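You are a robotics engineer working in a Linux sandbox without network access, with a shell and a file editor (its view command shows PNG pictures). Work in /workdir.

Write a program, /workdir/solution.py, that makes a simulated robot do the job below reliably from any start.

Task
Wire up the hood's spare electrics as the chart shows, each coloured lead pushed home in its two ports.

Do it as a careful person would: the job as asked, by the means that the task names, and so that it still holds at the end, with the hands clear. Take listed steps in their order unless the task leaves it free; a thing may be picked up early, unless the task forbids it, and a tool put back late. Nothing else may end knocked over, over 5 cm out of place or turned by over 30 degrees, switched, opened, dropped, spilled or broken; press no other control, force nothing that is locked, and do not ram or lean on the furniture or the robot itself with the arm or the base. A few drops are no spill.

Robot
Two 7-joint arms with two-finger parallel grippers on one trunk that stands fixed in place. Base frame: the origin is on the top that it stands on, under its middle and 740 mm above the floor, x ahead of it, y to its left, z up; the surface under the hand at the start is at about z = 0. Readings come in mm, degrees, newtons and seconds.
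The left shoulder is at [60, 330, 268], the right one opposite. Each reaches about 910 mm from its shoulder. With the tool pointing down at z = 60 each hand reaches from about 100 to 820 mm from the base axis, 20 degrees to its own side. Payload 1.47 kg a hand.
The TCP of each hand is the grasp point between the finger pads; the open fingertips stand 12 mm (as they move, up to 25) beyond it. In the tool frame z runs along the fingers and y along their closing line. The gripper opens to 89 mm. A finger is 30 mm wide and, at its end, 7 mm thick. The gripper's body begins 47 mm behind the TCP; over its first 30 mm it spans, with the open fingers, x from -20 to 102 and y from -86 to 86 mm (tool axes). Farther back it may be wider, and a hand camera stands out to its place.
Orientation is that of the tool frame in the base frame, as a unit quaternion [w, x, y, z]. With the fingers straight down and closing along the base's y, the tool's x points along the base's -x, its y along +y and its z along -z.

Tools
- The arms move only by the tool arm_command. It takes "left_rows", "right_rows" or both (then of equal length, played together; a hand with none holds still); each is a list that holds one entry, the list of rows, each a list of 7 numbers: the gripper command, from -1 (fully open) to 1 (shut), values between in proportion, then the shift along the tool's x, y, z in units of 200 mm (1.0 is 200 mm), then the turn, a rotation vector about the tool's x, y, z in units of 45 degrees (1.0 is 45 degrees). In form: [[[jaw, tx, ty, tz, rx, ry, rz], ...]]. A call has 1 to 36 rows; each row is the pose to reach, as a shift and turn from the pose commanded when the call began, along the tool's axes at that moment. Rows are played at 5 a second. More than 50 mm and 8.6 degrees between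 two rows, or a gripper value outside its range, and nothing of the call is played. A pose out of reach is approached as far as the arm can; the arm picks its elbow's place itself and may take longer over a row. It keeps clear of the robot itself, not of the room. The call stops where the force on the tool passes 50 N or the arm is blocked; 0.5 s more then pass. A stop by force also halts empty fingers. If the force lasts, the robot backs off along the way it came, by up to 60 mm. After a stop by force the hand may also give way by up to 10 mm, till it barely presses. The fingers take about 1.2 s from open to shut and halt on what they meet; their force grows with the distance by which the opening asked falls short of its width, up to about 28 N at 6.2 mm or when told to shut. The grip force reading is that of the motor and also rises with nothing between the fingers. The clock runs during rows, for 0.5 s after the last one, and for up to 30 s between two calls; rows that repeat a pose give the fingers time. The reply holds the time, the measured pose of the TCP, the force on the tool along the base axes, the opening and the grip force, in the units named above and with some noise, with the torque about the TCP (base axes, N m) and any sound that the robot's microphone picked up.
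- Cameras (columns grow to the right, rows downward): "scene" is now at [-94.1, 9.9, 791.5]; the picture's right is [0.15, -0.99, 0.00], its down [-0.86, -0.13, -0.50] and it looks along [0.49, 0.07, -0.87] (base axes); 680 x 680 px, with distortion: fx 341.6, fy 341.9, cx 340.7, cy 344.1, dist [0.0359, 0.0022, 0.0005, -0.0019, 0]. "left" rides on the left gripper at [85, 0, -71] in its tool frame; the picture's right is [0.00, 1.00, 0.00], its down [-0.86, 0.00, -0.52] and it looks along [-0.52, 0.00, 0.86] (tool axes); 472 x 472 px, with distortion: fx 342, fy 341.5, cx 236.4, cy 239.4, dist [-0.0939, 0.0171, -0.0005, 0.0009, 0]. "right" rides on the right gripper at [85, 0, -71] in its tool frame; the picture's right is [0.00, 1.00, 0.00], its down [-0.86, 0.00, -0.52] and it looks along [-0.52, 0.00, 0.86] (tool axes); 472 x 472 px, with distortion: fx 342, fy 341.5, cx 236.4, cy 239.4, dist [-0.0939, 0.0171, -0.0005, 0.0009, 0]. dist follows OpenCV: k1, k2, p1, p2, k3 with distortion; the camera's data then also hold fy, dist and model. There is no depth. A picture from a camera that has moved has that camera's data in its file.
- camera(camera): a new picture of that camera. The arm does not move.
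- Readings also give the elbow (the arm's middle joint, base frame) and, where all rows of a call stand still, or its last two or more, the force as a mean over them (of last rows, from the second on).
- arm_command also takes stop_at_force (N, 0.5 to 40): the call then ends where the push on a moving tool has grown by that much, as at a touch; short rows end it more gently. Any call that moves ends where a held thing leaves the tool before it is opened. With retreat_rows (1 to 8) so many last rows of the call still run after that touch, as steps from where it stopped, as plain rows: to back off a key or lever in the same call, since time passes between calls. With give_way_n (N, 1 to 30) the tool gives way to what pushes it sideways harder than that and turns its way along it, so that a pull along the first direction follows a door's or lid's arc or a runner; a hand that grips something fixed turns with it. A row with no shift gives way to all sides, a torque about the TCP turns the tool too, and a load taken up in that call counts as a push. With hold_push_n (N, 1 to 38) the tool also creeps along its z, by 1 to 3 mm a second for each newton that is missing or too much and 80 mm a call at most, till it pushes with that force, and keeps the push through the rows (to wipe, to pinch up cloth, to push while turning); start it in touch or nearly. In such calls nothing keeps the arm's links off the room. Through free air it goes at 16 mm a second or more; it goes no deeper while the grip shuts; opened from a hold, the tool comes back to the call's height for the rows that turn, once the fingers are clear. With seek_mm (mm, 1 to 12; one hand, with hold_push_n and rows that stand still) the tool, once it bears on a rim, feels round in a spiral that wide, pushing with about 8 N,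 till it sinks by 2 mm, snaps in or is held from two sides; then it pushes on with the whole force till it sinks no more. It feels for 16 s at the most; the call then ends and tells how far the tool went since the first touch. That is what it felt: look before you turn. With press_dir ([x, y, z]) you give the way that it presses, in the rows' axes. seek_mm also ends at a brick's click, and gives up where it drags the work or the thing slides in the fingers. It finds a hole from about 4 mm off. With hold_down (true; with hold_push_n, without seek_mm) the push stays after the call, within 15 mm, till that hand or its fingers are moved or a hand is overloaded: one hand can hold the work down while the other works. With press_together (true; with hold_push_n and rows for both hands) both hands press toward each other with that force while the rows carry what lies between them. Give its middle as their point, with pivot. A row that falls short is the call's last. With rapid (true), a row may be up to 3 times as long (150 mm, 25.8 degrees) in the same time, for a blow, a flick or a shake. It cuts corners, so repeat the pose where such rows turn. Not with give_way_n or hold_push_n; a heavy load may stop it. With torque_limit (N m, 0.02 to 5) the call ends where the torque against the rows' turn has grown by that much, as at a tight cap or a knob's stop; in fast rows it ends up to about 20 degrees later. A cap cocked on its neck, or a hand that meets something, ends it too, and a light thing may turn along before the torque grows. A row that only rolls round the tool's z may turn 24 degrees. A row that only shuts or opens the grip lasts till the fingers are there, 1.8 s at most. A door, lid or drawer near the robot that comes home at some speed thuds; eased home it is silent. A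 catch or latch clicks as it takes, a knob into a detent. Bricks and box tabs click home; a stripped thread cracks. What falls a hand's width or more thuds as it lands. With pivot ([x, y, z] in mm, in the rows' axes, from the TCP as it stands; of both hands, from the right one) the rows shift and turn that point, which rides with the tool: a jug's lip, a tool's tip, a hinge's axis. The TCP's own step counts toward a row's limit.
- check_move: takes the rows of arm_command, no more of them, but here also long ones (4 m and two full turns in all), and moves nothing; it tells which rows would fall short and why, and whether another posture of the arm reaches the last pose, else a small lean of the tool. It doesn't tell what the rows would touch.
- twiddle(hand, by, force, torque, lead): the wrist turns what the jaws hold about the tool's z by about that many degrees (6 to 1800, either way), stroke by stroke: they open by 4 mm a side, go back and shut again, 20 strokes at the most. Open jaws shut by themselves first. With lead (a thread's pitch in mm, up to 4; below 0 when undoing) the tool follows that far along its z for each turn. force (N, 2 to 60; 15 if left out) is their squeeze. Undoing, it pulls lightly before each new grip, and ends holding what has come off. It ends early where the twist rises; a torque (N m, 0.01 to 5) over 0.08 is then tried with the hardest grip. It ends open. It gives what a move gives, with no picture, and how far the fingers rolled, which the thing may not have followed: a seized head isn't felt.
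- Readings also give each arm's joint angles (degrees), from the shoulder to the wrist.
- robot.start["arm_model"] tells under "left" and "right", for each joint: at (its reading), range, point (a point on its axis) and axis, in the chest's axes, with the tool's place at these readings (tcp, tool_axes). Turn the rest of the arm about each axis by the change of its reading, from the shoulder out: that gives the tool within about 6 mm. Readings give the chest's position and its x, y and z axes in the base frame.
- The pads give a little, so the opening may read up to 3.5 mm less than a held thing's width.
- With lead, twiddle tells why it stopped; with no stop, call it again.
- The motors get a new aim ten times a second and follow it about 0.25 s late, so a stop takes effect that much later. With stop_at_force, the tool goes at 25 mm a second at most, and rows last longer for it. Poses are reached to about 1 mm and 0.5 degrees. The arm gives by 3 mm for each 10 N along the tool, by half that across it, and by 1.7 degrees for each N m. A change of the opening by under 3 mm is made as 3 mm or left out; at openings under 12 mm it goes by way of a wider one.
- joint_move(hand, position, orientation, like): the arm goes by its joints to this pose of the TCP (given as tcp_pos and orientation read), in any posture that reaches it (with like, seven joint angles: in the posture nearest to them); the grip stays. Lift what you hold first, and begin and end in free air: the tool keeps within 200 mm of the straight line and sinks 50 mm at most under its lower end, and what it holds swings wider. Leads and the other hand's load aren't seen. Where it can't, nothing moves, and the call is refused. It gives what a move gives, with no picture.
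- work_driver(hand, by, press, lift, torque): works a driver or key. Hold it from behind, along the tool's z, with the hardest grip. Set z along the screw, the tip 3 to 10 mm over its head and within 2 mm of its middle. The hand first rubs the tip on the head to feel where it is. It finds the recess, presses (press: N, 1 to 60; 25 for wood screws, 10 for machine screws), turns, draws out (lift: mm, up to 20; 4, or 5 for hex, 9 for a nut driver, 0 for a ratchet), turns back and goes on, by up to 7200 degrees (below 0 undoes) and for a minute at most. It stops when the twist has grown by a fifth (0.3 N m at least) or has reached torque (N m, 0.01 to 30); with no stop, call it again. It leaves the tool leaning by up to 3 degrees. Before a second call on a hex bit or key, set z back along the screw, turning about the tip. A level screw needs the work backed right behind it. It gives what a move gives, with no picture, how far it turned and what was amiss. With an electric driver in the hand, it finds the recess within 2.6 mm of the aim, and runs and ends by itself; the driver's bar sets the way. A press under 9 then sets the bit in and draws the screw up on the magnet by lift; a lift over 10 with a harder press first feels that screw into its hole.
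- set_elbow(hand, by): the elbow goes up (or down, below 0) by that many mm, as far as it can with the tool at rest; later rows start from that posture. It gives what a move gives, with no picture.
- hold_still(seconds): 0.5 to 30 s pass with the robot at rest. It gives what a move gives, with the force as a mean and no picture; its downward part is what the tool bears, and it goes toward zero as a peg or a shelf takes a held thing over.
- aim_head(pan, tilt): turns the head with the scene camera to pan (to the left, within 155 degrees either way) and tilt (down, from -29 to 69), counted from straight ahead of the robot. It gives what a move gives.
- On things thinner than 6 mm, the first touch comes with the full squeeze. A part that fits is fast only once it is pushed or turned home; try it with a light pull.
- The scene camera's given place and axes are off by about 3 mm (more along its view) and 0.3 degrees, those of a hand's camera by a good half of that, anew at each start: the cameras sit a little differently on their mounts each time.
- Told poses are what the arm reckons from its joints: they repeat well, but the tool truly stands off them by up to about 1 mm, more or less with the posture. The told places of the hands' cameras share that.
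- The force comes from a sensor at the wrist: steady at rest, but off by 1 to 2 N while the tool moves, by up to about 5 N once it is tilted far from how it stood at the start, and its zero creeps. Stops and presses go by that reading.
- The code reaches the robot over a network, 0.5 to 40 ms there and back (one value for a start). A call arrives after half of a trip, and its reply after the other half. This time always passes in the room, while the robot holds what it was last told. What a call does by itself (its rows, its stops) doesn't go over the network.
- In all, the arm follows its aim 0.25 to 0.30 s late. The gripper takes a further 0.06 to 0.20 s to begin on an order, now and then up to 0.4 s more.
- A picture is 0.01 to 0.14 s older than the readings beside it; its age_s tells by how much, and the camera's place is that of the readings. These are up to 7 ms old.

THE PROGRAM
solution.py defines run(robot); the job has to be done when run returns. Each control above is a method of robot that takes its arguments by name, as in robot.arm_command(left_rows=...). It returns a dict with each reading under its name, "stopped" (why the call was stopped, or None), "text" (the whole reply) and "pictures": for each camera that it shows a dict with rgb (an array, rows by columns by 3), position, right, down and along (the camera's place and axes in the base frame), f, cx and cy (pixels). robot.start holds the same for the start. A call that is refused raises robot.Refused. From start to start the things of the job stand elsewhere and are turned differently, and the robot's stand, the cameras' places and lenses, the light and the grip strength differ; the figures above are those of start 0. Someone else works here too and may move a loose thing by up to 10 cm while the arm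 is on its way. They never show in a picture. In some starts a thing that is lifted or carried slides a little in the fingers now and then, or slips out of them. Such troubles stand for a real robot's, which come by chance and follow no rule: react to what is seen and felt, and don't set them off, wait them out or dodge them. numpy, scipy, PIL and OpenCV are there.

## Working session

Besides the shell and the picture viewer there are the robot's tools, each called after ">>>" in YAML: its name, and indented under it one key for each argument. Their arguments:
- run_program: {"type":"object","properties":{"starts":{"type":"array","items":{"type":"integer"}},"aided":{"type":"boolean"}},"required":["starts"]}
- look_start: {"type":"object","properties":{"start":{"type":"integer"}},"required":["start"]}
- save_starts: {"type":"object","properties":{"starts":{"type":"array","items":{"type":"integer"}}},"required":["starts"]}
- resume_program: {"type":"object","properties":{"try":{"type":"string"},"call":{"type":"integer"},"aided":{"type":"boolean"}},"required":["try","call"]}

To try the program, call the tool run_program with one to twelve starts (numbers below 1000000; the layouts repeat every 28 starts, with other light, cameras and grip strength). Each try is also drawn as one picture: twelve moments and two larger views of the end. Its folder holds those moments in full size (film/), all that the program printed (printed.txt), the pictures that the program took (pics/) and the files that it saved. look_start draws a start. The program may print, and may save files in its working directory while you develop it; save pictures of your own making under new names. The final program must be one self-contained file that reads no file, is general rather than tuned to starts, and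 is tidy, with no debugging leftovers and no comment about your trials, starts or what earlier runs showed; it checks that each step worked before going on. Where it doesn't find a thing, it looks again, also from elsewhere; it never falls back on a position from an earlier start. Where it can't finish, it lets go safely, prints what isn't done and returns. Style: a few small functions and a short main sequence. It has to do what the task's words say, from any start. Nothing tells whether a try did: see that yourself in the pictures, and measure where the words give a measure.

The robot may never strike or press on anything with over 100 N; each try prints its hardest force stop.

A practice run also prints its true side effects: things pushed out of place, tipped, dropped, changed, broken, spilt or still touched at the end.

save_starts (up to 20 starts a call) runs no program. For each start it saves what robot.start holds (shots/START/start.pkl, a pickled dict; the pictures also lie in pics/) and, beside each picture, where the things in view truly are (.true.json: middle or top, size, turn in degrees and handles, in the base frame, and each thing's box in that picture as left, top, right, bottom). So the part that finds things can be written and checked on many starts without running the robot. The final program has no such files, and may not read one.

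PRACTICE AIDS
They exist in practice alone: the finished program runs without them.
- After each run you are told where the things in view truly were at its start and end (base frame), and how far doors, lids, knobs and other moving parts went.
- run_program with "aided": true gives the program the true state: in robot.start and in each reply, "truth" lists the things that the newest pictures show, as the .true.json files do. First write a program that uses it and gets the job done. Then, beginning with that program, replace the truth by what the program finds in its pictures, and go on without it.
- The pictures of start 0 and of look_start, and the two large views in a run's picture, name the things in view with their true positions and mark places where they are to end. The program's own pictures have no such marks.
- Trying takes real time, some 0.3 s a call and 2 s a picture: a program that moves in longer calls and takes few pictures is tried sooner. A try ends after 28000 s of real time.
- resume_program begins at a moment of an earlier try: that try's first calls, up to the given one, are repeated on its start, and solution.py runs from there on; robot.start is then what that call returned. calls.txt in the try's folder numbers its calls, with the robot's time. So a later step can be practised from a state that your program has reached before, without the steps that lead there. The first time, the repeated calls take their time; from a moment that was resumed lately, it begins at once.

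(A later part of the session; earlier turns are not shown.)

```bash
cd /workdir; sed -n 330,700p core.py
```

```text
                and not any(np.all(abs(Frame(*other[:2]).local(plug.middle)[:2]) < (30, 9)) for other in found[:k])]

    def cord(self, colour, plug):
        """Frames along a plug's cord, 5 mm apart and facing the plug, as far as it can be followed."""
        image, turns = self.lead(colour), np.arange(-20, 21, 4.)
        frames = [Frame(plug.middle - 24 * heading(plug.yaw), plug.yaw)]
        while len(frames) < 29:
            fan = np.array([Frame(frames[-1].origin, frames[-1].yaw + turn).at(np.arange(-3, -22, -2.))
                            for turn in turns])
            support = self.at(image, fan).mean(1) - .004 * abs(turns)
            if support.max() < .12:
                break
            yaw = frames[-1].yaw + turns[support.argmax()]
            frames.append(Frame(frames[-1].origin - 5 * heading(yaw), yaw))
        return frames

    def draw(self, image, line, width, value):
        cv2.polylines(image, [np.int32(self.cells(np.array(line))[:, ::-1].round())], False, value, width)

    def area(self, image, frame, back, front, width, up=0.):
        """How much of an image lies in a strip along a frame."""
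        return self.at(image, frame.at(*np.mgrid[-back:front, -width:width + 1.], up)).sum()

    def obstacles(self, colour, plug, cord, wired):
        """Besides a plug and its cord: the cords that hang from filled ports, the other plugs, and everything."""
        body, away, over = Frame(*plug[:2]).at([17, -12]), np.ones_like(self.things), np.zeros_like(self.things)
        for line, width in ((body, 18), ([body[1], *(frame.origin for frame in cord)], 9)):
            self.draw(away, line, width, 0)
            self.draw(over, line, width // 3, 1)
        rest = {name: share * np.maximum(away, over * (name != colour)) for name, share in self.leads.items()}
        things = sum(rest.values()) + np.float32(~self.known) / 15
        hanging = sum((rest[name] for name in wired), things * over)
        return hanging, away * cv2.morphologyEx(self.things, cv2.MORPH_OPEN, np.ones((8, 8))), things

    def crowding(self, hold, hanging, plugs, things):
        """The area of things in the fingers' way. On a plug they stay above the cords that lie on the mat."""
        landing, width = Frame(hold.grip.at(-hold.run_up), hold.grip.yaw), 14 + hold.radius
        over = max(self.area(hanging, landing, 17, 20, width, up) for up in (0, 24, PORT_Z))
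        under = self.area(plugs + hanging / 8 if hold.radius == PLUG_RADIUS else things, hold.grip, 17, 20, width)
        return over * (.5 if hold.run_up else 1) + under

    def gap(self, colour, port):
        """How far a plug of this colour stands out of a port; infinite if it is not in it."""
        image = self.lead(colour)
        score, gap = max((self.likeness(image, Frame(self.board.at(-PLUG_HALF - gap, port + side), self.board.yaw), -2), gap)
                         for gap in np.arange(-4, 14, .25) for side in range(-3, 4))
        return gap if score > .35 else np.inf


# ---------------------------------------------------------------- the arms

class Arm:
    """An arm's kinematics, to try out postures before the arm takes them."""

    def __init__(self, model, chest):
        self.rest, (self.low, self.high) = np.radians(model['at']), np.radians(model['range']).T
        self.points, self.tcp = np.add(model['point'], chest), np.add(model['tcp'], chest)
        self.base, self.axes = self.points[0], model['axis'] / norm(model['axis'], axis=1, keepdims=True)
        self.tool = np.transpose(model['tool_axes'])

    def forward(self, angles):
        """The tool's place and axes, and each joint's place and axis."""
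        turned, shift, joints = np.eye(3), np.zeros(3), []
        turns = Rotation.from_rotvec(self.axes * (angles - self.rest)[:, None]).as_matrix()
        for point, axis, turn in zip(self.points, self.axes, turns):
            joints.append((turned @ point + shift, turned @ axis))
            shift, turned = shift + turned @ (point - turn @ point), turned @ turn
        return turned @ self.tcp + shift, turned @ self.tool, *np.swapaxes(joints, 0, 1)

    def pose(self, angles):
        tcp, tool, _, _ = self.forward(angles)
        return tcp, Rotation.from_matrix(tool)

    def azimuth(self, point):
        """The first joint's angle that turns the arm toward a point."""
        return bearing(point - self.base) * self.axes[0, 2]

    def follow(self, angles, poses, ease=(1,) * 7):
        """The postures that take the tool through poses with the least joint motion; None if out of reach."""
        postures = []
        for goal, facing in poses:
            for _ in range(30):
                tcp, tool, places, axes = self.forward(angles)
                error = np.r_[goal - tcp, 300 * Rotation.from_matrix(facing.as_matrix() @ tool.T).as_rotvec()]
                if norm(error) < 1:
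                    break
                jacobian, free = np.vstack([np.cross(axes, tcp - places).T, 300 * axes.T]), np.array(ease, float)
                for _ in range(2):
                    moving = jacobian * free
                    change = free * (moving.T @ np.linalg.solve(moving @ moving.T + 30 * np.eye(6), error))
                    free *= (angles + change > self.low) & (angles + change < self.high)
                angles = np.clip(angles + change / max(1, 3 * abs(change).max()), self.low, self.high)
            else:
                return None
            postures.append(angles)
        return postures

    def postures(self, pose):
        """Upright postures for a pose: the wrist straight or folded over, and wound either way."""
        azimuth = self.azimuth(pose[0])
        for twist, bend in ((0, 50), (168, -50), (-168, -50)):
            _, tool, _, axes = self.forward(np.radians([azimuth, 10, 0, 120, twist, bend, 0]))
            roll = wrap((bearing(pose[1].apply((0, 1, 0))) - bearing(tool[:, 1])) * np.sign(axes[6, 2]))
            for winding in (roll - 360, roll, roll + 360):
                if abs(winding) < 210:
                    seed = np.radians([azimuth, 10, 0, 120, twist, bend, np.clip(winding, -170, 170)])
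                    yield from self.follow(seed, [pose], (1, 1, .4, 1, .3, 1, 1)) or []

    def strain(self, postures, board):
        """How awkward postures are: above 1, the arm comes too near the wall, the chart, the robot or a joint's end."""
        tcp, tool, places, _ = map(np.array, zip(*map(self.forward, postures)))
        elbow = places[:, 3]
        parts = np.array([*np.linspace(elbow, places[:, 5], 4), places[:, 6], tcp, tcp + tool @ (70, 0, -70)])
        radii = np.array([105, 90, 75, 65, 55, 30, 40])[:, None]
        ahead, left, up = np.moveaxis(board.local(parts), -1, 0)
        pole, other, own = (norm((parts - self.base * side)[..., :2], axis=-1) for side in (0, (1, -1, 1), 1))
        gaps = [np.array([np.maximum(110 + .36 * up - ahead, abs(left) - 300), pole - 25, other - 80]) - radii,
                left + BENCH - np.array([110, 115, 120, 125, 90, 60, 60])[:, None],
                left[0] + BENCH - np.interp(up[0], (490, 525), (140, 110)),
                own[-2:] - 112, np.where(ahead[-2] > 5, up[-2] - 150, 60),
                ((171, 167) - np.degrees(np.abs(postures)[:, [3, 6]])) * (6, 3), (np.degrees(postures)[:, 5] + 89) * 8]
        sideways = np.cross(UP, tcp - self.base)
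        swing = abs(np.sum((elbow - self.base) * sideways, -1)) / norm(sideways, axis=-1)
        return max(1 - min(map(np.min, gaps)) / 60, swing.max() / 290)


def folded(posture):
    return abs(posture[4]) > np.pi / 2


def with_wrist(posture, azimuth, shoulder, elbow, bend):
    """An upright posture whose wrist is folded and wound as in another."""
    twist, bend = (168 * np.sign(posture[4]), -bend) if folded(posture) else (0, bend)
    return np.r_[np.radians([azimuth, shoulder, 0, elbow, twist, bend]), np.clip(posture[6], -2.5, 2.5)]


class Hand:
    """One arm with its gripper and camera, working at a board."""

    def __init__(self, robot, side, board):
        self.robot, self.side, self.board, self.opening = robot, side, board, OPENING
        self.sign, self.seated, self.tugged = 1 if side == 'left' else -1, 0, False
        self.arm = Arm(robot.start['arm_model'][side], robot.start['chest position'])
        self.read(robot.start)
        self.camera_error = camera_error(robot.start['pictures'][side], *self.pose, self.width)

    def read(self, reply, aim=None):
        """Take in a reply and note the pose that later rows count from; tells whether the tool got to its aim."""
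        position, orientation, angles, force, self.width = (reply[f'{self.side}_{name}'] for name in (
            'tcp_pos', 'orientation', 'joint angles', 'wrist_force', 'gripper_width'))
        self.angles, self.heard = np.radians(angles), reply['text'].partition('heard:')[2].partition('\n')[0]
        self.seated += self.heard.count('snap') - self.heard.count('pop')
        self.pose = np.array(position), Rotation.from_quat(np.roll(orientation, -1))
        off = norm(self.pose[0] - aim[0]) if aim else np.inf
        there = off < 16 and not reply['stopped'] and 'commanded pose' not in reply['text']
        self.aim = aim if there and (off < 2 or norm(force) > 6) else self.pose
        return there

    def rows(self, poses):
        origin, back = self.aim[0], self.aim[1].inv()
        return {self.side + '_rows': [[np.r_[1 - self.opening / 44.7, back.apply(p - origin) / 200,
                                             (back * r).as_rotvec(degrees=True) / 45].tolist() for p, r in poses]]}

    def move(self, *path, opening=None, pace=45, **options):
        """Go straight from pose to pose; tells whether the last one was reached."""
        self.opening = self.opening if opening is None else opening
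        steps = steps_along(self.aim, path or [self.aim], pace)
        calls = [steps[k:k + 36] for k in range(0, len(steps), 36)]
        return all(self.read(self.robot.arm_command(**self.rows(call), **options), call[-1]) for call in calls)

    def feel(self, *path, force, pace):
        """Go from pose to pose until something resists; tells whether the last one was reached."""
        return self.move(*path, pace=pace, stop_at_force=force)

    def carry(self, *path):
        """Take what is held along a path, unless its cord catches; tells whether it got there."""
        there = self.feel(*path, force=10, pace=10)
        self.tugged |= not there
        return there

    def seek(self, reach):
        """Feel round for a hole ahead, this far to each side, and push into it."""
        self.move(self.pose)
        self.read(self.robot.arm_command(**self.rows([self.aim]), hold_push_n=26, seek_mm=reach, press_dir=[-1, 0, 0]))

    def rise(self):
        if self.aim[0][2] < CLEAR_Z - 10:
            self.move(raised(self.aim))

    def way_to(self, posture):
        """The postures on the way to one. A wrist swings wide as it is rewound, so it does that in the open."""
        if np.all(abs(posture - self.angles)[[4, 6]] < (1.5, 3.5)):
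            return [posture]
        azimuth = self.arm.azimuth(self.board.at(-130, 180 * self.sign))
        return [with_wrist(q, azimuth, *((-7, 117, 72) if folded(q) else (-38, 141, 77)))
                for q in (self.angles, posture)] + [posture]

    def plan(self, *path):
        """The ways to postures from which the arm can go down a path and up again, the easiest first."""
        choices, top = [], raised(path[0])
        for posture in self.arm.postures(top):
            way, along = self.way_to(posture), self.arm.follow(posture, steps_along(top, [*path, raised(path[-1])], 45))
            if along:
                between = np.linspace([self.angles, *way[:-1]], way, 7)[1:].reshape(-1, 7)[1:]
                strains = self.arm.strain(along, self.board), self.arm.strain(between, self.board)
                choices += [(strains[0] + .2 * len(way), way)] * int(max(strains) < 1)
        return [way for _, way in sorted(choices, key=first)]

    def go(self, way):
        """Go by the joints from posture to posture; tells whether the last one was reached."""
        for posture in way:
            pose = self.arm.pose(posture)
            try:
                reply = self.robot.joint_move(hand=self.side, position=pose[0].tolist(), like=np.degrees(posture).tolist(),
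                                              orientation=np.roll(pose[1].as_quat(), 1).tolist())
            except self.robot.Refused:
                return False
            if not self.read(reply, pose):
                return False
        return True

    def travel(self, *path):
        """Go through free air to above a path's first pose, in a posture that suits the whole path."""
        self.rise()
        return any(self.go(way) and 'fall short' not in self.robot.check_move(**self.rows(path))['text']
                   for rank in range(3) for way in self.plan(*path)[rank:rank + 1])

    def park(self):
        """Draw the hand in, high over its base, where the other arm can pass under it."""
        self.rise()
        self.go([with_wrist(self.angles, 0, -45, 98, 88)])

    def picture(self, pose):
        """Settle at a pose near by and take a picture."""
        self.move(pose)
        pic = dict(self.robot.camera(camera=self.side)['pictures'][self.side])
        pic['position'] = pic['position'] + self.camera_error @ camera_axes(pic)
        return pic

    def grasp(self, path, radius):
        """Come down along a path and shut; unless just one thing of this radius is held, let go."""
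        if self.move(at_height(path[0], path[0][0][2] + 42), opening=2 * radius + 10):
            self.feel(*path, force=6, pace=4)
        if np.all(abs(self.aim[0] - path[-1][0]) < (4, 4, 3)):
            self.move(opening=0)
        return self.holds(radius) or self.let_go()

    def holds(self, radius):
        return -2.5 < self.width - 2 * radius < 1.3

    def let_go(self):
        """Ease off, open the fingers, draw back from the board's face and rise."""
        back = np.clip(self.board.local(self.pose[0])[0] + 30, 0, 12)
        self.move(self.pose, opening=OPENING)
        if back:
            self.move((self.aim[0] - back * self.board.axes[0], self.aim[1]), pace=6)
        self.move(at_height(self.aim, max(self.aim[0][2], CARRY_Z + 15)), pace=20)
        self.rise()

    def set_down(self, *path):
        """Carry what is held along a path, as far as it goes easily, and lay it on the mat."""
        if 1 < self.width < 16 and path:
            self.carry(*path)
        if 1 < self.width < 16:
            self.feel(at_height(self.aim, GRIP_Z + 1), force=6, pace=4)
        self.let_go()


# ---------------------------------------------------------------- handling one plug

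def body_hold(plug, run_up=0, flip=0):
    return Hold(Frame(plug.middle - GRIP_BACK * heading(plug.yaw), plug.yaw), PLUG_RADIUS, GRIP_BACK, run_up, flip)


def poses(frame, flip, *stations):
    """The tool at stations (ahead, up) on a frame's axis."""
    return tuple(Frame(frame.at(ahead), frame.yaw + flip).pose(0, 0, up) for ahead, up in stations)


def way_in(hold):
    """Down behind whatever hangs over a plug, forward just above it, which pushes those cords aside, and down."""
    return poses(hold.grip, hold.flip, (-hold.run_up, SKIM_Z), (0, SKIM_Z), (0, TOUCH_Z + .55 * hold.radius))


def way_out(hold):
    """Back the same way, on until the plug's tip is clear of those cords, and up."""
    back = -hold.run_up - 15
    return poses(hold.grip, hold.flip, (back + 13, GRIP_Z + 4), (back, GRIP_Z + 15), (back, CARRY_Z))


def high_over(place, up=HANG_Z, flip=0):
    """The tool, holding one end of a lead so high that the other end hangs free over a place."""
    return Frame(place.at(40), place.yaw + flip).pose(0, 0, up, 0 if flip else 25)


def way_to_lay(hold, near, far, up):
    """Up and down again, so that a lead's far plug comes to lie at one place and then its near plug at another."""
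    return *way_out(hold), high_over(far, up, hold.flip), *poses(near, hold.flip, (-min(hold.behind, 40), SKIM_Z + 8))


def port_pose(board, port, gap, grip_z=GRIP_Z):
    """The tool, holding a plug taken at this height a gap short of home. Beside an arm's base it leans away."""
    middle, facing = board.pose(-gap - PLUG_HALF - GRIP_BACK, port, PORT_Z)
    bases = board.local(ARM_BASES) - (0, port, 0)
    angle = np.interp(norm(bases, axis=1), (115, 190), (20, 0)) @ np.sign(bases[:, 1])
    lean = Rotation.from_rotvec(angle * board.axes[0], degrees=True)
    return middle + lean.apply(UP) * (grip_z - PLUG_RADIUS), lean * facing


def way_to_port(board, port, grip_z=GRIP_Z):
    """Over the finished cords, down before a port, up to it, and as far in as a push may go."""
    return at_height(port_pose(board, port, 34), CARRY_Z + 28), *(port_pose(board, port, gap, grip_z) for gap in (26, 20, -7))


def route(hold, board, port):
    return way_in(hold) + way_out(hold) + way_to_port(board, port)


def pick_up(hand, hold):
    """Take a plug, press it flat on the mat and lift it; gives the height at which it was taken, or None."""
    if hand.grasp(way_in(hold), PLUG_RADIUS):
        hand.feel(at_height(hand.aim, TOUCH_Z - 6), force=13, pace=1.5)
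        grip_z = min(hand.pose[0][2], GRIP_Z + .5)
        if hand.carry(*way_out(hold)) and hand.holds(PLUG_RADIUS):
            return grip_z
        hand.set_down()


def take_at_port(hand, port, gap):
    return hand.grasp([port_pose(hand.board, port, gap, GRIP_Z - 2)], PLUG_RADIUS)


def press_again(hand, port, gap):
    """Take hold of a plug that stands a gap out of its port and push it in; tells whether there was one."""
    if take_at_port(hand, port, gap + 1):
        hand.feel(port_pose(hand.board, port, -12, GRIP_Z - 2), force=26, pace=2)
        return True
    return False


def push_home(hand, port, grip_z, reach):
    """Push the held plug into a port, feeling this far for the hole if need be; tells whether it snapped in."""
    hand.feel(port_pose(hand.board, port, 4, grip_z), force=9, pace=2)
    for _ in range(2):
        if hand.holds(PLUG_RADIUS) and hand.board.local(hand.pose[0])[0] > -21 - GRIP_BACK:
            hand.feel(port_pose(hand.board, port, -10, grip_z), force=26, pace=2)
        if hand.holds(PLUG_RADIUS) and 'snap' not in hand.heard:
            hand.seek(reach)
        if 'snap' in hand.heard:
            return True
    return False


def deliver(hand, port, grip_z, reach):
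    """Carry the held plug to a port and push it home; failing that, lay it down again. Tells whether it is home."""
    origin, approach = hand.aim, way_to_port(hand.board, port, grip_z)[:-1]
    if hand.carry(*approach) and hand.holds(PLUG_RADIUS):
        snapped = push_home(hand, port, grip_z, reach)
        if not snapped and hand.board.local(hand.pose[0])[0] > -10 - GRIP_BACK:
            hand.let_go()
            snapped = press_again(hand, port, 3) and 'snap' in hand.heard
        if snapped:
            hand.let_go()
            return True
        if hand.width < 16:
            hand.move(approach[1], pace=8)
    hand.set_down(at_height(hand.aim, CARRY_Z + 28), at_height(origin, CARRY_Z))
    return False


# ---------------------------------------------------------------- the job
```

```bash
cd /workdir; sed -n 700,1100p core.py; cat dev.py
```

```text
# ---------------------------------------------------------------- the job

def find_board(robot):
    pic = robot.start['pictures']['scene']
    for pan, tilt in ((0, 55), (30, 55), (-30, 55), (None, None)):
        board, score = match_board(pic)
        if score > .4:
            return board
        if pan is None:
            raise Stuck('the board of units was not found')
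        robot.aim_head(pan=pan, tilt=tilt)
        pic = robot.camera(camera='scene')['pictures']['scene']


def cover(board, ports, plugs):
    """How badly a lead's cord, once it hangs between its ports, will lie over these plugs."""
    depth = 55 + np.sqrt(max((LEAD_LENGTH / 2 - 54) ** 2 - (np.ptp(ports) / 2) ** 2, 0))
    cord = board.at(*np.linspace([(-45, port) for port in ports], (-depth, np.mean(ports)), 20).T)
    return sum(np.exp(-(norm(cord - plug.middle, axis=-1).min() / 28) ** 2)
               * np.interp(board.local(plug.middle)[0], (-110, -60), (1, 3)) for plug in plugs)


class Job:
    """The two hands at the bench, the ports that they have filled and the loose plugs that they have seen."""

    def __init__(self, robot):
        self.board = find_board(robot)
        self.hands = [Hand(robot, side, self.board) for side in ('left', 'right')]
        self.busy, self.chart, self.tried = None, {}, []
        self.filled, self.sightings = {colour: [] for colour in TONES}, {colour: [] for colour in TONES}

    def call(self, hand):
        """Give the bench to one hand."""
        if hand is not self.busy:
            self.hands[hand.sign > 0].park()
            self.busy = hand
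        return hand

    def able(self, *path):
        """The hands that can go along a path, the better placed one first."""
        def distance(hand):
            return max(norm(position - hand.arm.base) for position, _ in path) - 150 * (hand is self.busy)
        return (hand for hand in sorted(self.hands, key=distance) if hand.plan(*path))

    def send(self, *path):
        """The hand that has gone to above a path that it can follow; None if neither could."""
        return next((hand for hand in self.able(*path) if self.call(hand).travel(*path)), None)

    def read_chart(self):
        for ahead, left in ((-90, 0), (-70, 50), (-120, -30)):
            pose = self.board.pose(ahead, left, 380, 42)
            self.chart = self.send(pose) and match_chart(self.busy.picture(pose), self.board)
            if self.chart:
                return
        raise Stuck('the chart could not be read')

    def measure_ports(self, hand, turn):
        """Correct a hand's frame of the board on the ports of its side, as its own camera sees them."""
        pics = []
        for left in (60, 270 if turn else 130, 170, -40, 110):
            pose = self.board.pose(-75, left * hand.sign, 125, 25)
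            if self.call(hand).travel(pose):
                pics.append(hand.picture(pose))
                board, share = match_ports(self.board, pics, turn) if len(pics) > 1 else (None, 0)
                if share > .6:
                    hand.board = board
                    return board
        raise Stuck('the ports were not found')

    def view_of(self, place, up, height=PLUG_RADIUS):
        """The view from straight above a place, or from as near to that as a hand gets; None if none does."""
        ahead, left, _ = self.board.local(place)
        for inward, turn in product((0, 70, 140), (0, 50, -50, 100, -100)):
            eye = Frame(self.board.at(min(ahead, -25), left - inward * np.sign(left)), self.board.yaw + turn)
            pose = eye.pose(62, 0, up, -16)
            if self.send(pose):
                return TopView(self.busy.picture(pose), self.busy.board, height)

    def look(self, place, up):
        """Look down on a place, and note the loose plugs there."""
        view = self.view_of(place, up)
        for colour in self.undone() if view else ():
            now = view.plugs(colour, self.chart[colour])
            earlier = [p for p in self.sightings[colour] if all(norm(p.middle - q.middle) > 15 for q in now)
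                       and not view.shows(Frame(*p[:2]).at(*np.mgrid[-30:31:30, -30:31:30]))]
            self.sightings[colour] = now + earlier
        return view

    def loose(self, colour, need=SURE):
        return [plug for plug in self.sightings[colour] if plug.score > need]

    def order(self, colours):
        """The order of work in which the finished cords come to lie over the fewest loose plugs."""
        covers = {(a, b): cover(self.board, self.chart[a], self.loose(b)) for a, b in permutations(colours, 2)}
        return min(permutations(colours), key=lambda order: sum(map(covers.get, combinations(order, 2))))

    def times(self, point):
        """How often the fingers have been at a point in vain."""
        return sum(norm((point - other)[:2]) < 12 for other in self.tried)

    def choices(self, colour, plugs):
        """Some plugs, the handiest first, each with a port: near by, and not across the lead's other loose plug."""
        def effort(choice):
            plug, port = choice
            left, *mates = [self.board.local(p.middle)[1] for p in [plug] + self.loose(colour)]
            across = len(ports) > 1 and any((port - mate) * np.sign(left - mate) < 30 for mate in mates if mate != left)
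            return abs(port - left) + 300 * across - 500 * plug.score + 150 * self.times(plug.middle)

        ports = [port for port in self.chart[colour] if port not in self.filled[colour]]
        return sorted((min(product([plug], ports), key=effort) for plug in plugs), key=effort)

    def confirm(self, colour, need):
        """A close view of the handiest plug seen so far, from the side if it is hidden, and the plugs about it."""
        for _ in range(3):
            for plug, _ in self.choices(colour, self.loose(colour, need))[:1]:
                self.sightings[colour] = [p for p in self.sightings[colour] if p is not plug]
                for aside in (0, 100, -100):
                    view = self.look(plug.middle - 20 * heading(plug.yaw) + aside * self.board.axes[1], LOOK_Z)
                    seen = [p for p in view.plugs(colour, self.chart[colour]) if p.score > need] if view else []
                    near = [p for p in seen if norm(p.middle - plug.middle) < 70]
                    if near:
                        return view, near
                    if seen:
                        break

    def find(self, colour, need):
        """As confirm, with a search of the bench if no plug turns up where one was last seen."""
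        side = np.sign(np.mean(self.chart[colour]))
        for spot in None, (-110, 200), (-270, 200), (-110, 30), (-110, 370), (-270, -30), (-270, 430), (-110, -200):
            if spot:
                self.look(self.board.at(spot[0], side * (spot[1] + 80 * (need < SURE))), SURVEY_Z)
            found = self.confirm(colour, need)
            if found:
                return found

    def blocked(self, hold):
        """Whether the units, the plugs in them or the wall leave no room for the hand."""
        fingers = hold.grip.at(*np.mgrid[-18 - hold.run_up:19:9, -22:23:11].reshape(2, -1))
        ahead, left, _ = self.board.local(fingers).T
        body = self.board.local(Frame(hold.grip.origin, hold.grip.yaw + hold.flip).at(*OUTLINE.T))
        return (any(np.any((ahead > -42) & (abs(left - port) < 8)) for ports in self.filled.values() for port in ports)
                or np.any((body[:, 0] > -6) & (abs(body[:, 1] - 17) < 440)) or np.any(body[:, 1] < -BENCH))

    def holds(self, view, colour, plug):
        """The ways to take hold of a plug, by its body or by its cord, each with the trouble that it may give."""
        def trouble(hold):
            repeats = self.times(hold.grip.at(hold.behind)) + self.times(hold.grip.at(-hold.run_up))
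            return view.crowding(hold, *obstacles) + .3 * hold.run_up + .05 * hold.flip + 20 * repeats

        cord = view.cord(colour, plug)
        obstacles = view.obstacles(colour, plug, cord, [name for name in TONES if self.filled[name]])
        holds = [body_hold(plug, run_up) for run_up in (0, 24, 36, 48, 60)]
        holds += [Hold(grip, CORD_RADIUS, 24 + 5 * k) for k, grip in enumerate(cord)][4::2]
        holds += [hold._replace(flip=180) for hold in holds if not hold.run_up]
        return sorted(((trouble(hold), hold) for hold in holds if not self.blocked(hold)), key=first)

    def open_places(self, colour):
        """Places behind the finished cords, each with the trouble that the robot and other plugs near it may give."""
        crowd = [(hand.arm.base, 290) for hand in self.hands] + [(np.zeros(3), 230)] + [(p, 60) for p in self.tried]
        crowd += [(plug.middle, 90) for other in TONES if other != colour for plug in self.loose(other)]
        return [(sum(max(room - norm((point - other)[:2]), 0) for other, room in crowd), point)
                for point in self.board.at(*np.mgrid[-250:-219:30, -330:331:30].reshape(2, -1))]

    def take(self, view, colour, plug, port, limit):
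        """Try to take a plug by its body and push it home, if that gives little enough trouble."""
        holds = [hold for trouble, hold in self.holds(view, colour, plug)
                 if trouble < limit and hold.radius == PLUG_RADIUS and not hold.flip]
        for hold in holds[:2]:
            hand = self.send(*route(hold, self.board, port))
            if hand:
                grip_z = pick_up(hand, hold)
                if grip_z and deliver(hand, port, grip_z, min(5 + len(self.tried), 10)):
                    self.filled[colour].append(port)
                    self.sightings[colour] = [p for p in self.sightings[colour] if norm(p.middle - plug.middle) > 9]
                else:
                    self.tried += [plug.middle, hold.grip.at(-hold.run_up)]
                return True
        return False

    def lay_out(self, colour, plug, limit):
        """Try to lift a loose lead clear of the others, by a plug or its cord, and lay it down in the open."""
        def effort(pair):
            (trouble, near), (more, far) = pair
            return trouble + more + abs(norm(near - far) - 170) / 2 + norm(near - plug.middle) / 5

        pairs = sorted(permutations(self.open_places(colour), 2), key=effort)[:60:6]
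        view = self.view_of(plug.middle - 85 * heading(plug.yaw), LOOK_Z + 30)
        holds = sorted(self.holds(view, colour, plug), key=lambda h: h[0] + .1 * h[1].behind) if view else []
        holds = (hold for trouble, hold in holds if trouble < limit and any(self.able(*way_in(hold), *way_out(hold))))
        for up, hold, pair, turn in product((HANG_Z, 230), islice(holds, 4), pairs, (0, 40, -40)):
            places = [Frame(point, self.board.yaw + turn) for _, point in pair]
            hand = self.send(*way_in(hold), *way_to_lay(hold, *places, up))
            if hand:
                if hand.grasp(way_in(hold), hold.radius):
                    hand.set_down(*way_to_lay(hold, *places, up))
                    self.sightings[colour] = [Plug(place.origin, place.yaw, 1) for place in places]
                self.tried += [plug.middle, hold.grip.at(-hold.run_up)]
                return True
        return False

    def lifts(self, colour, port):
        """Ways from a port to one of the lead's ports, high over an open place; as a last resort, the direct way."""
        def effort(choice):
            (trouble, point), goal = choice
            twisted = (self.board.local(point)[1] - goal) * (np.mean(self.chart[colour]) - goal) < 0
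            return trouble + abs(norm(point - self.board.at(-55, goal)) - 250) / 2 + 40 * twisted

        def onward(choice):
            (_, point), goal = choice
            landed = Plug(point, bearing(point - self.board.at(-55, goal)), 1)
            return any(self.able(*route(body_hold(landed), self.board, both - goal)))

        up, both = raised(port_pose(self.board, port, 49)), sum(self.chart[colour])
        choices = sorted(product(self.open_places(colour), self.chart[colour]), key=effort)
        for ((_, point), goal) in islice(filter(onward, choices), 20):
            for turn in (-30 * np.sign(port), 0):
                yield (up, high_over(Frame(point, self.board.yaw + turn))), point, goal
        yield (up,), self.board.at(-150, port), both - port

    def draw_out(self, colour):
        """Unplug a lead's one end, lift the whole lead clear, let its other end down in the open and plug in again."""
        port, = self.filled[colour]
        for lift, point, goal in self.lifts(colour, port):
            hand = self.send(port_pose(self.board, port, -1), *lift, *way_to_port(self.board, goal))
            if hand:
                if not take_at_port(hand, port, -1):
                    return False
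                if hand.feel(port_pose(hand.board, port, 28, GRIP_Z - 2), force=38, pace=2) and hand.holds(PLUG_RADIUS):
                    goal = goal if hand.carry(*lift) else port
                    self.filled[colour] = [goal] * deliver(hand, goal, GRIP_Z - 2, 8)
                else:
                    hand.let_go()
                    self.filled[colour] = [port] * press_again(hand, port, 2)
                    hand.let_go()
                self.sightings[colour] = [Plug(point, self.board.yaw, 1)]
                self.tried.append(point + 20 * self.board.axes[0])
                return True
        return False

    def advance(self, colour, attempt):
        """Take the most promising next step with a lead; tells whether there was one."""
        found = self.find(colour, SURE)
        if not found and self.check(set(self.chart[colour]) - set(self.filled[colour])):
            return True
        if not found and (attempt > 1 or not self.filled[colour]):
            found = self.find(colour, DOUBTFUL)
        view, plugs = found or (None, [])
        choices = self.choices(colour, plugs)
        for limit in (40 + 40 * (attempt // 2), 300):
            if any(self.take(view, colour, plug, port, limit) for plug, port in choices):
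                return True
            if self.draw_out(colour) if self.filled[colour] else any(self.lay_out(colour, plug, limit) for plug, _ in choices):
                return True
        return False

    def plug_in(self, colour):
        """Fill one more of a colour's ports; tells whether that was done."""
        self.tried, count = [], len(self.filled[colour])
        for attempt in range(8):
            if not self.advance(colour, attempt) or len(self.filled[colour]) > count:
                break
        return len(self.filled[colour]) > count

    def wire(self):
        """Fill the empty ports, first on the left and then on the right."""
        for side in (1, -1):
            colours = [colour for colour in self.undone() if np.mean(self.chart[colour]) * side > 0]
            for left in (110, 340) if colours else ():
                self.look(self.board.at(-120, side * left), SURVEY_Z)
            for colour in self.order(colours):
                while colour in self.undone() and self.plug_in(colour):
                    pass

    def owner(self, port):
        return next(colour for colour, ports in self.chart.items() if port in ports)

    def gaps(self, ports):
        """How much farther than its neighbours each port's plug stands out; infinite where none is seen."""
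        gaps = {}
        for group in np.split(PORTS[::-1], 4):
            if any(port in ports for port in group):
                view = self.view_of(self.board.at(-25, group.mean()), LOOK_Z, PORT_Z)
                seen = np.array([view.gap(self.owner(port), port) if view else np.inf for port in group])
                gaps.update(zip(group, seen - np.clip(np.median(seen), -3, 1)))
        return {port: gaps[port] for port in ports}

    def press(self, port, gap):
        """Push on the plug in a port; one that has never snapped in is laid down. Tells whether it is home."""
        hand = self.send(port_pose(self.board, port, 10), port_pose(self.board, port, -7))
        known = port in self.filled[self.owner(port)]
        if not hand or not press_again(hand, port, max(gap, 0) if gap < np.inf else 0):
            return known and gap < FLUSH
        if known or 'snap' in hand.heard:
            hand.let_go()
            return True
        hand.move(port_pose(hand.board, port, 26), pace=4)
        hand.set_down(port_pose(hand.board, port, 130, CARRY_Z - 36))
        return False

    def check(self, ports):
        """Press on each plug that stands out or may have been pulled loose; tells whether there was one."""
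        pressed = False
        for port, gap in sorted(self.gaps(ports).items(), key=lambda item: -item[1]):
            filled = self.filled[self.owner(port)]
            popped = sum(hand.seated for hand in self.hands) < sum(map(len, self.filled.values()))
            doubt = gap > FLUSH or popped or any(hand.tugged for hand in self.hands)
            if doubt if port in filled else gap < np.inf:
                home, pressed = self.press(port, gap), True
                filled[:] = [other for other in filled if other != port] + [port] * int(home)
        return pressed

    def undone(self):
        return [colour for colour, ports in self.filled.items() if len(ports) < 2]


def run(robot):
    job = None
    try:
        job = Job(robot)
        job.read_chart()
        job.board = job.measure_ports(job.hands[0], turn=2)
        job.measure_ports(job.hands[1], turn=0)
        for _ in range(3):
            job.wire()
            job.check(PORTS)
            if not job.undone():
                break
            for hand in job.hands:
                hand.tugged = False
    except (Stuck, robot.Refused) as trouble:
        print(f'Stopped: {trouble}')
    if job and job.busy:
        job.busy.move(opening=OPENING)
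        job.busy.park()
    undone = job.undone() if job else list(TONES)
    print('Not wired: ' + ', '.join(undone) if undone else 'All leads are wired and checked.')


# ================================================================ development logging (not in the final file)
import pickle as _pickle, time as _time, traceback as _tb, re as _re
_LOG, _N, _T0, _ROBOT = [None], [0, 0], _time.time(), [None]
def _log(*a):
    if _LOG[0] is None: _LOG[0] = open('log.txt', 'w')
    print(*a, file=_LOG[0], flush=True)
def _s(x, B=None):
    B = B or _B[0]
    if isinstance(x, Plug): return 'Plug(%.0f,%.0f y%.0f s%.2f)' % (*B.local(x.middle)[:2], wrap(x.yaw - B.yaw), x.score)
    if isinstance(x, Frame): return 'F(%.0f,%.0f y%.0f)' % (*B.local(x.origin)[:2], wrap(x.yaw - B.yaw))
    if isinstance(x, TopView): return 'view%d' % x.number
    if isinstance(x, Hand): return x.side
    if isinstance(x, Job): return ''
    if isinstance(x, (tuple, list)): return '(' + ' '.join(map(_s, x)) + ')'
    if isinstance(x, (float, np.floating)): return '%.2f' % x
    if isinstance(x, Rotation): return 'y%.0f' % wrap(bearing(-x.as_matrix()[:, 0]) - B.yaw)
    if isinstance(x, np.ndarray): return str((B.local(x) if x.shape == (3,) else x).round(1).tolist())
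    if isinstance(x, dict) and 'rgb' in x: return 'pic'
    return str(x)
_B = [Frame((0, 0), 0)]
class _Robot:
    def __init__(s, r): s._r = r; s.start = r.start; s.Refused = r.Refused
    def __getattr__(s, name):
        def call(**k):
            _N[0] += 1
            try: r = getattr(s._r, name)(**k)
            except s.Refused as e:
                _log('   #%d %s REFUSED %s' % (_N[0], name, e)); raise
            side = k.get('hand') or ('left' if 'left_rows' in k else 'right' if 'right_rows' in k else None)
            if name == 'check_move' and 'fall short' in r['text']: _log('CHECK#%d' % _N[0]); _log('   # check', r['text'][:300])
            if 'heard: pop' in r.get('text', ''): _log('pop')
            if 'left the tool' in r.get('text', ''): _log('LOST#%d' % _N[0])
            if 'leant' in r.get('text', ''): _log('LEANT#%d' % _N[0])
            if side and side + '_tcp_pos' in r:
                extra = [l[:150] for l in r['text'].split('\n') if not l.startswith(('left_', 'right_', 'chest', 'head', 'clock', 'stops so far', 'left joints allow', 'right joints allow'))]
                R = Rotation.from_quat(np.roll(r[side + '_orientation'], -1))
                _log('   #%d t%.0f %s %s%s %s %s w%.1f F%s j%s el%.0f %s' % (_N[0], r['clock'], side[0].upper(), name[:5], len(k[side + '_rows'][0]) if side + '_rows' in k else '', _s(np.array(r[side + '_tcp_pos'])), _s(R), r[side + '_gripper_width'],
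                     np.round(_B[0].axes @ r[side + '_wrist_force']).astype(int).tolist(), np.round(np.array(r[side + '_joint angles'])[1:]).astype(int).tolist(), _B[0].local(np.array(r[side + '_elbow']))[1], ' | '.join(extra)))
            return r
        return call
def _trace(owner, name, quiet=False):
    f = owner[name] if isinstance(owner, dict) else getattr(owner, name)
    def g(*a, **k):
        if not quiet: _log('>', name, *map(_s, a))
        try: r = f(*a, **k)
        except Stuck as e:
            _log('<', name, 'STUCK', e); raise
        _log('<', name, *(map(_s, a) if quiet else ()), '=', _s(r))
        return r
    if isinstance(owner, dict): owner[name] = g
    else: setattr(owner, name, g)
_tv = TopView.__init__
def _tv2(self, pic, board, *a):
    _N[1] += 1; self.number = _N[1]
    _pickle.dump((dict(pic, rgb=cv2.imencode('.png', pic['rgb'])[1]), board.origin, board.yaw, a), open('view%03d.pkl' % _N[1], 'wb'))
    _tv(self, pic, board, *a)
TopView.__init__ = _tv2
_fb = find_board
def find_board(robot):
    b = _fb(robot); _log('board', b.origin.round(1), round(b.yaw, 2)); _B[0] = b; return b
_mp = match_ports
def match_ports(board, pics, turn):
    b, s = _mp(board, pics, turn); _log('ports', b.origin.round(1), round(b.yaw, 2), round(s, 2)); _B[0] = b if turn else _B[0]; return b, s
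def _h(h): return '%s%.0f+%.0f%s' % ('B' if h.radius > 3 else 'C', h.behind, h.run_up, 'f' * bool(h.flip)) if h else None
for _n in ('plug_in',): _trace(Job, _n)
_ck = Job.check
def _ck2(self, ports):
    _log('> check' if len(ports) > 5 else 'OWNPORT'); return _ck(self, ports)
Job.check = _ck2
for _n in ('order',): _trace(Job, _n, True)
for _n in ('park',): _trace(Hand, _n, True)
_pa = press_again
def press_again(hand, port, gap):
    r = _pa(hand, port, gap); _log('press%.0f%s' % (port, '-' if not r else '+SNAP' if 'snap' in hand.heard else '+')); return r
_ph = push_home
def push_home(hand, port, grip_z, reach):
    n, z = _N[0], hand.pose[0][2]; r = _ph(hand, port, grip_z, reach)
    _log('   # pushed grip_z %.1f dz %.1f calls %d end %s' % (grip_z, hand.pose[0][2] - z, _N[0] - n, _s(hand.pose[0], hand.board)))
    _log('push%.0f%s%s' % (port, '+' if r else '-', '' if _N[0] - n < 3 else 's' if r and _N[0] - n < 5 else '(seek#%d)' % _N[0])); return r
_gr = Hand.grasp
def _gr2(self, path, radius):
    n = _N[0]; r = _gr(self, path, radius)
    _log('%sgrasp%s' % (self.side[0], '+' if r else '-#%d' % (n + 2))); return r
Hand.grasp = _gr2
_fe = Hand.feel
def _fe2(self, *path, force, pace):
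    r = _fe(self, *path, force=force, pace=pace)
    if not r and force in (10, 38): _log('STOP%d#%d' % (force, _N[0]))
    return r
Hand.feel = _fe2
_fd = Job.find
def _fd2(self, colour, need):
    r = _fd(self, colour, need); _log('find v%d %s' % (r[0].number, _s(r[1])) if r else 'NOTFOUND'); return r
Job.find = _fd2
_hl, _CR = Job.holds, {}
def _hl2(self, view, colour, plug):
    r = _hl(self, view, colour, plug)
    _CR.clear(); _CR.update({_h(h): t for t, h in r}); _log('   # holds v%d' % view.number, ' '.join('%s:%.0f' % x for x in _CR.items() if 'f' not in x[0])); return r
Job.holds = _hl2
_pu = pick_up
def pick_up(hand, hold):
    if _CR[_h(hold)] > 15: _log('%s:%.0f' % (_h(hold), _CR[_h(hold)]))
    return _pu(hand, hold)
_wp, _LAST = way_to_lay, [None]
def way_to_lay(hold, near, far, up):
    _LAST[0] = hold, near, far, int(up); return _wp(hold, near, far, up)
_sh = Job.lay_out
def _sh2(self, colour, plug, limit):
    _log('LAY%d#%d' % (limit, _N[0])); t = _time.time(); r = _sh(self, colour, plug, limit)
    _log('v%d %s:%.0f->%s' % (_N[1], _h(_LAST[0][0]), _CR.get(_h(_LAST[0][0]), -1), _s(_LAST[0][1:])) if r else 'v%d none' % _N[1]); _log('   # took %.0f' % (_time.time() - t)); return r
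Job.lay_out = _sh2
_do = Job.draw_out
def _do2(self, colour):
    if not self.filled[colour]: return _do(self, colour)
    _log('DRAW#%d' % _N[0]); r = _do(self, colour); _log('->' + _s(self.sightings[colour]) if r else 'none'); return r
Job.draw_out = _do2
_gp = TopView.gap
def _gp2(self, colour, port):
    g = _gp(self, colour, port); _log('%s' % g); return g
TopView.gap = _gp2
_mv = Hand.move
def _mv2(self, *path, **k):
    guess = self.arm.follow(self.angles, steps_along(self.aim, path or [self.aim], 45))
    r = _mv(self, *path, **k)
    if r and guess:
        e = norm(self.arm.forward(guess[-1])[2][3] - self.arm.forward(self.angles)[2][3])
        if e > 70: _log('ELBOW#%d off %.0f' % (_N[0], e))
    return r
Hand.move = _mv2
_run = run
def run(robot):
    try: _run(_Robot(robot))
    except Exception:
        _log(_tb.format_exc()); print(_tb.format_exc()[-600:])
    _log('real %.0f s' % (_time.time() - _T0))
```

```bash
cd /workdir; ls runs | tail -15; ls runs/019_start143 | head -20; ls runs/019_start143/film; cat sum2.sh sum.sh seg.sh
```

```text
016_start36
017_start8
018_start8
019_start143
019_start145
019_start148
019_start151
019_start152
019_start154
019_start159
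019_start161
019_start162
019_start164
019_start165
019_start166
calls.txt
film
film.png
log.txt
pics
printed.txt
solution.py
view001.pkl
view002.pkl
view003.pkl
view004.pkl
view005.pkl
view006.pkl
view007.pkl
view008.pkl
view009.pkl
view010.pkl
view011.pkl
view012.pkl
view013.pkl
00_0s.png
01_37s.png
02_60s.png
03_98s.png
04_144s.png
05_222s.png
06_287s.png
07_402s.png
08_580s.png
09_756s.png
10_846s.png
11_988s.png
for d in "$@"; do echo == $d; sh sum.sh runs/$d 520 | grep -v '^>order\|^ *$\|plain' | awk '/^> check/ {gsub(/ -?[0-9]+\.[0-9]+/,""); print; next} /DRAW|LAY|STOP|grasp-|push-?[0-9]*-|NOTF|FAIL|LOST|pop|leant|CHECK|seek|ELBOW|thud|blocked/' ; done
grep -v '^   #' $1/log.txt | sed 's/< plug_in = True//; s/< plug_in = False/FAILED/; s/> plug_in /\n>/; s/< park \(l\|r\).*/park\1/; s/< order.*=/\n>order/; s/Plug//g; s/\.00//g; s/ = True/+/; s/ = \(False\|None\)/-/; s/find //; s/^park.$//; s/^board.*//; s/^ports.*//; s/ s0\.[89][0-9])/)/; s/< press_again /press/' | tr '\n' ' ' | sed 's/ >/\n>/g; s/  */ /g' | awk -v all=$3 '/^> (green|purple|brown|pink|blue|red|white|yellow|black|orange) v[0-9]* \([^)]*\) .grasp\+ push[-0-9]*\+s? *$/ && all=="" {n++; next} {print} END {print n " plain"}' | cut -c1-${2:-700}; grep -h 'leant\|its limit\|blocked\|REFUSED\|thud' $1/log.txt | cut -c1-250 | head -5; grep -o ' t[0-9]* ' $1/log.txt | tail -1
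# sh seg.sh RUN FROM TO [width]
awk -v a=$2 -v b=$3 '/^   #[0-9]/{n=substr($1,2)+0} n>=a&&n<=b' runs/$1/log.txt | grep -v '# holds\|# took' | sed 's/^   //; s/ t[0-9]* / /; s/arm_c/c/; s/the commanded pose.*//; s/stopped in row/STOP/; s/ (\(left\|right\) hand)//; s/the force on the tool changed by as much as was asked/F/; s/the \(left\|right\) tool went since the first touch/went/; s/, /,/g' | cut -c1-${4:-170}
```

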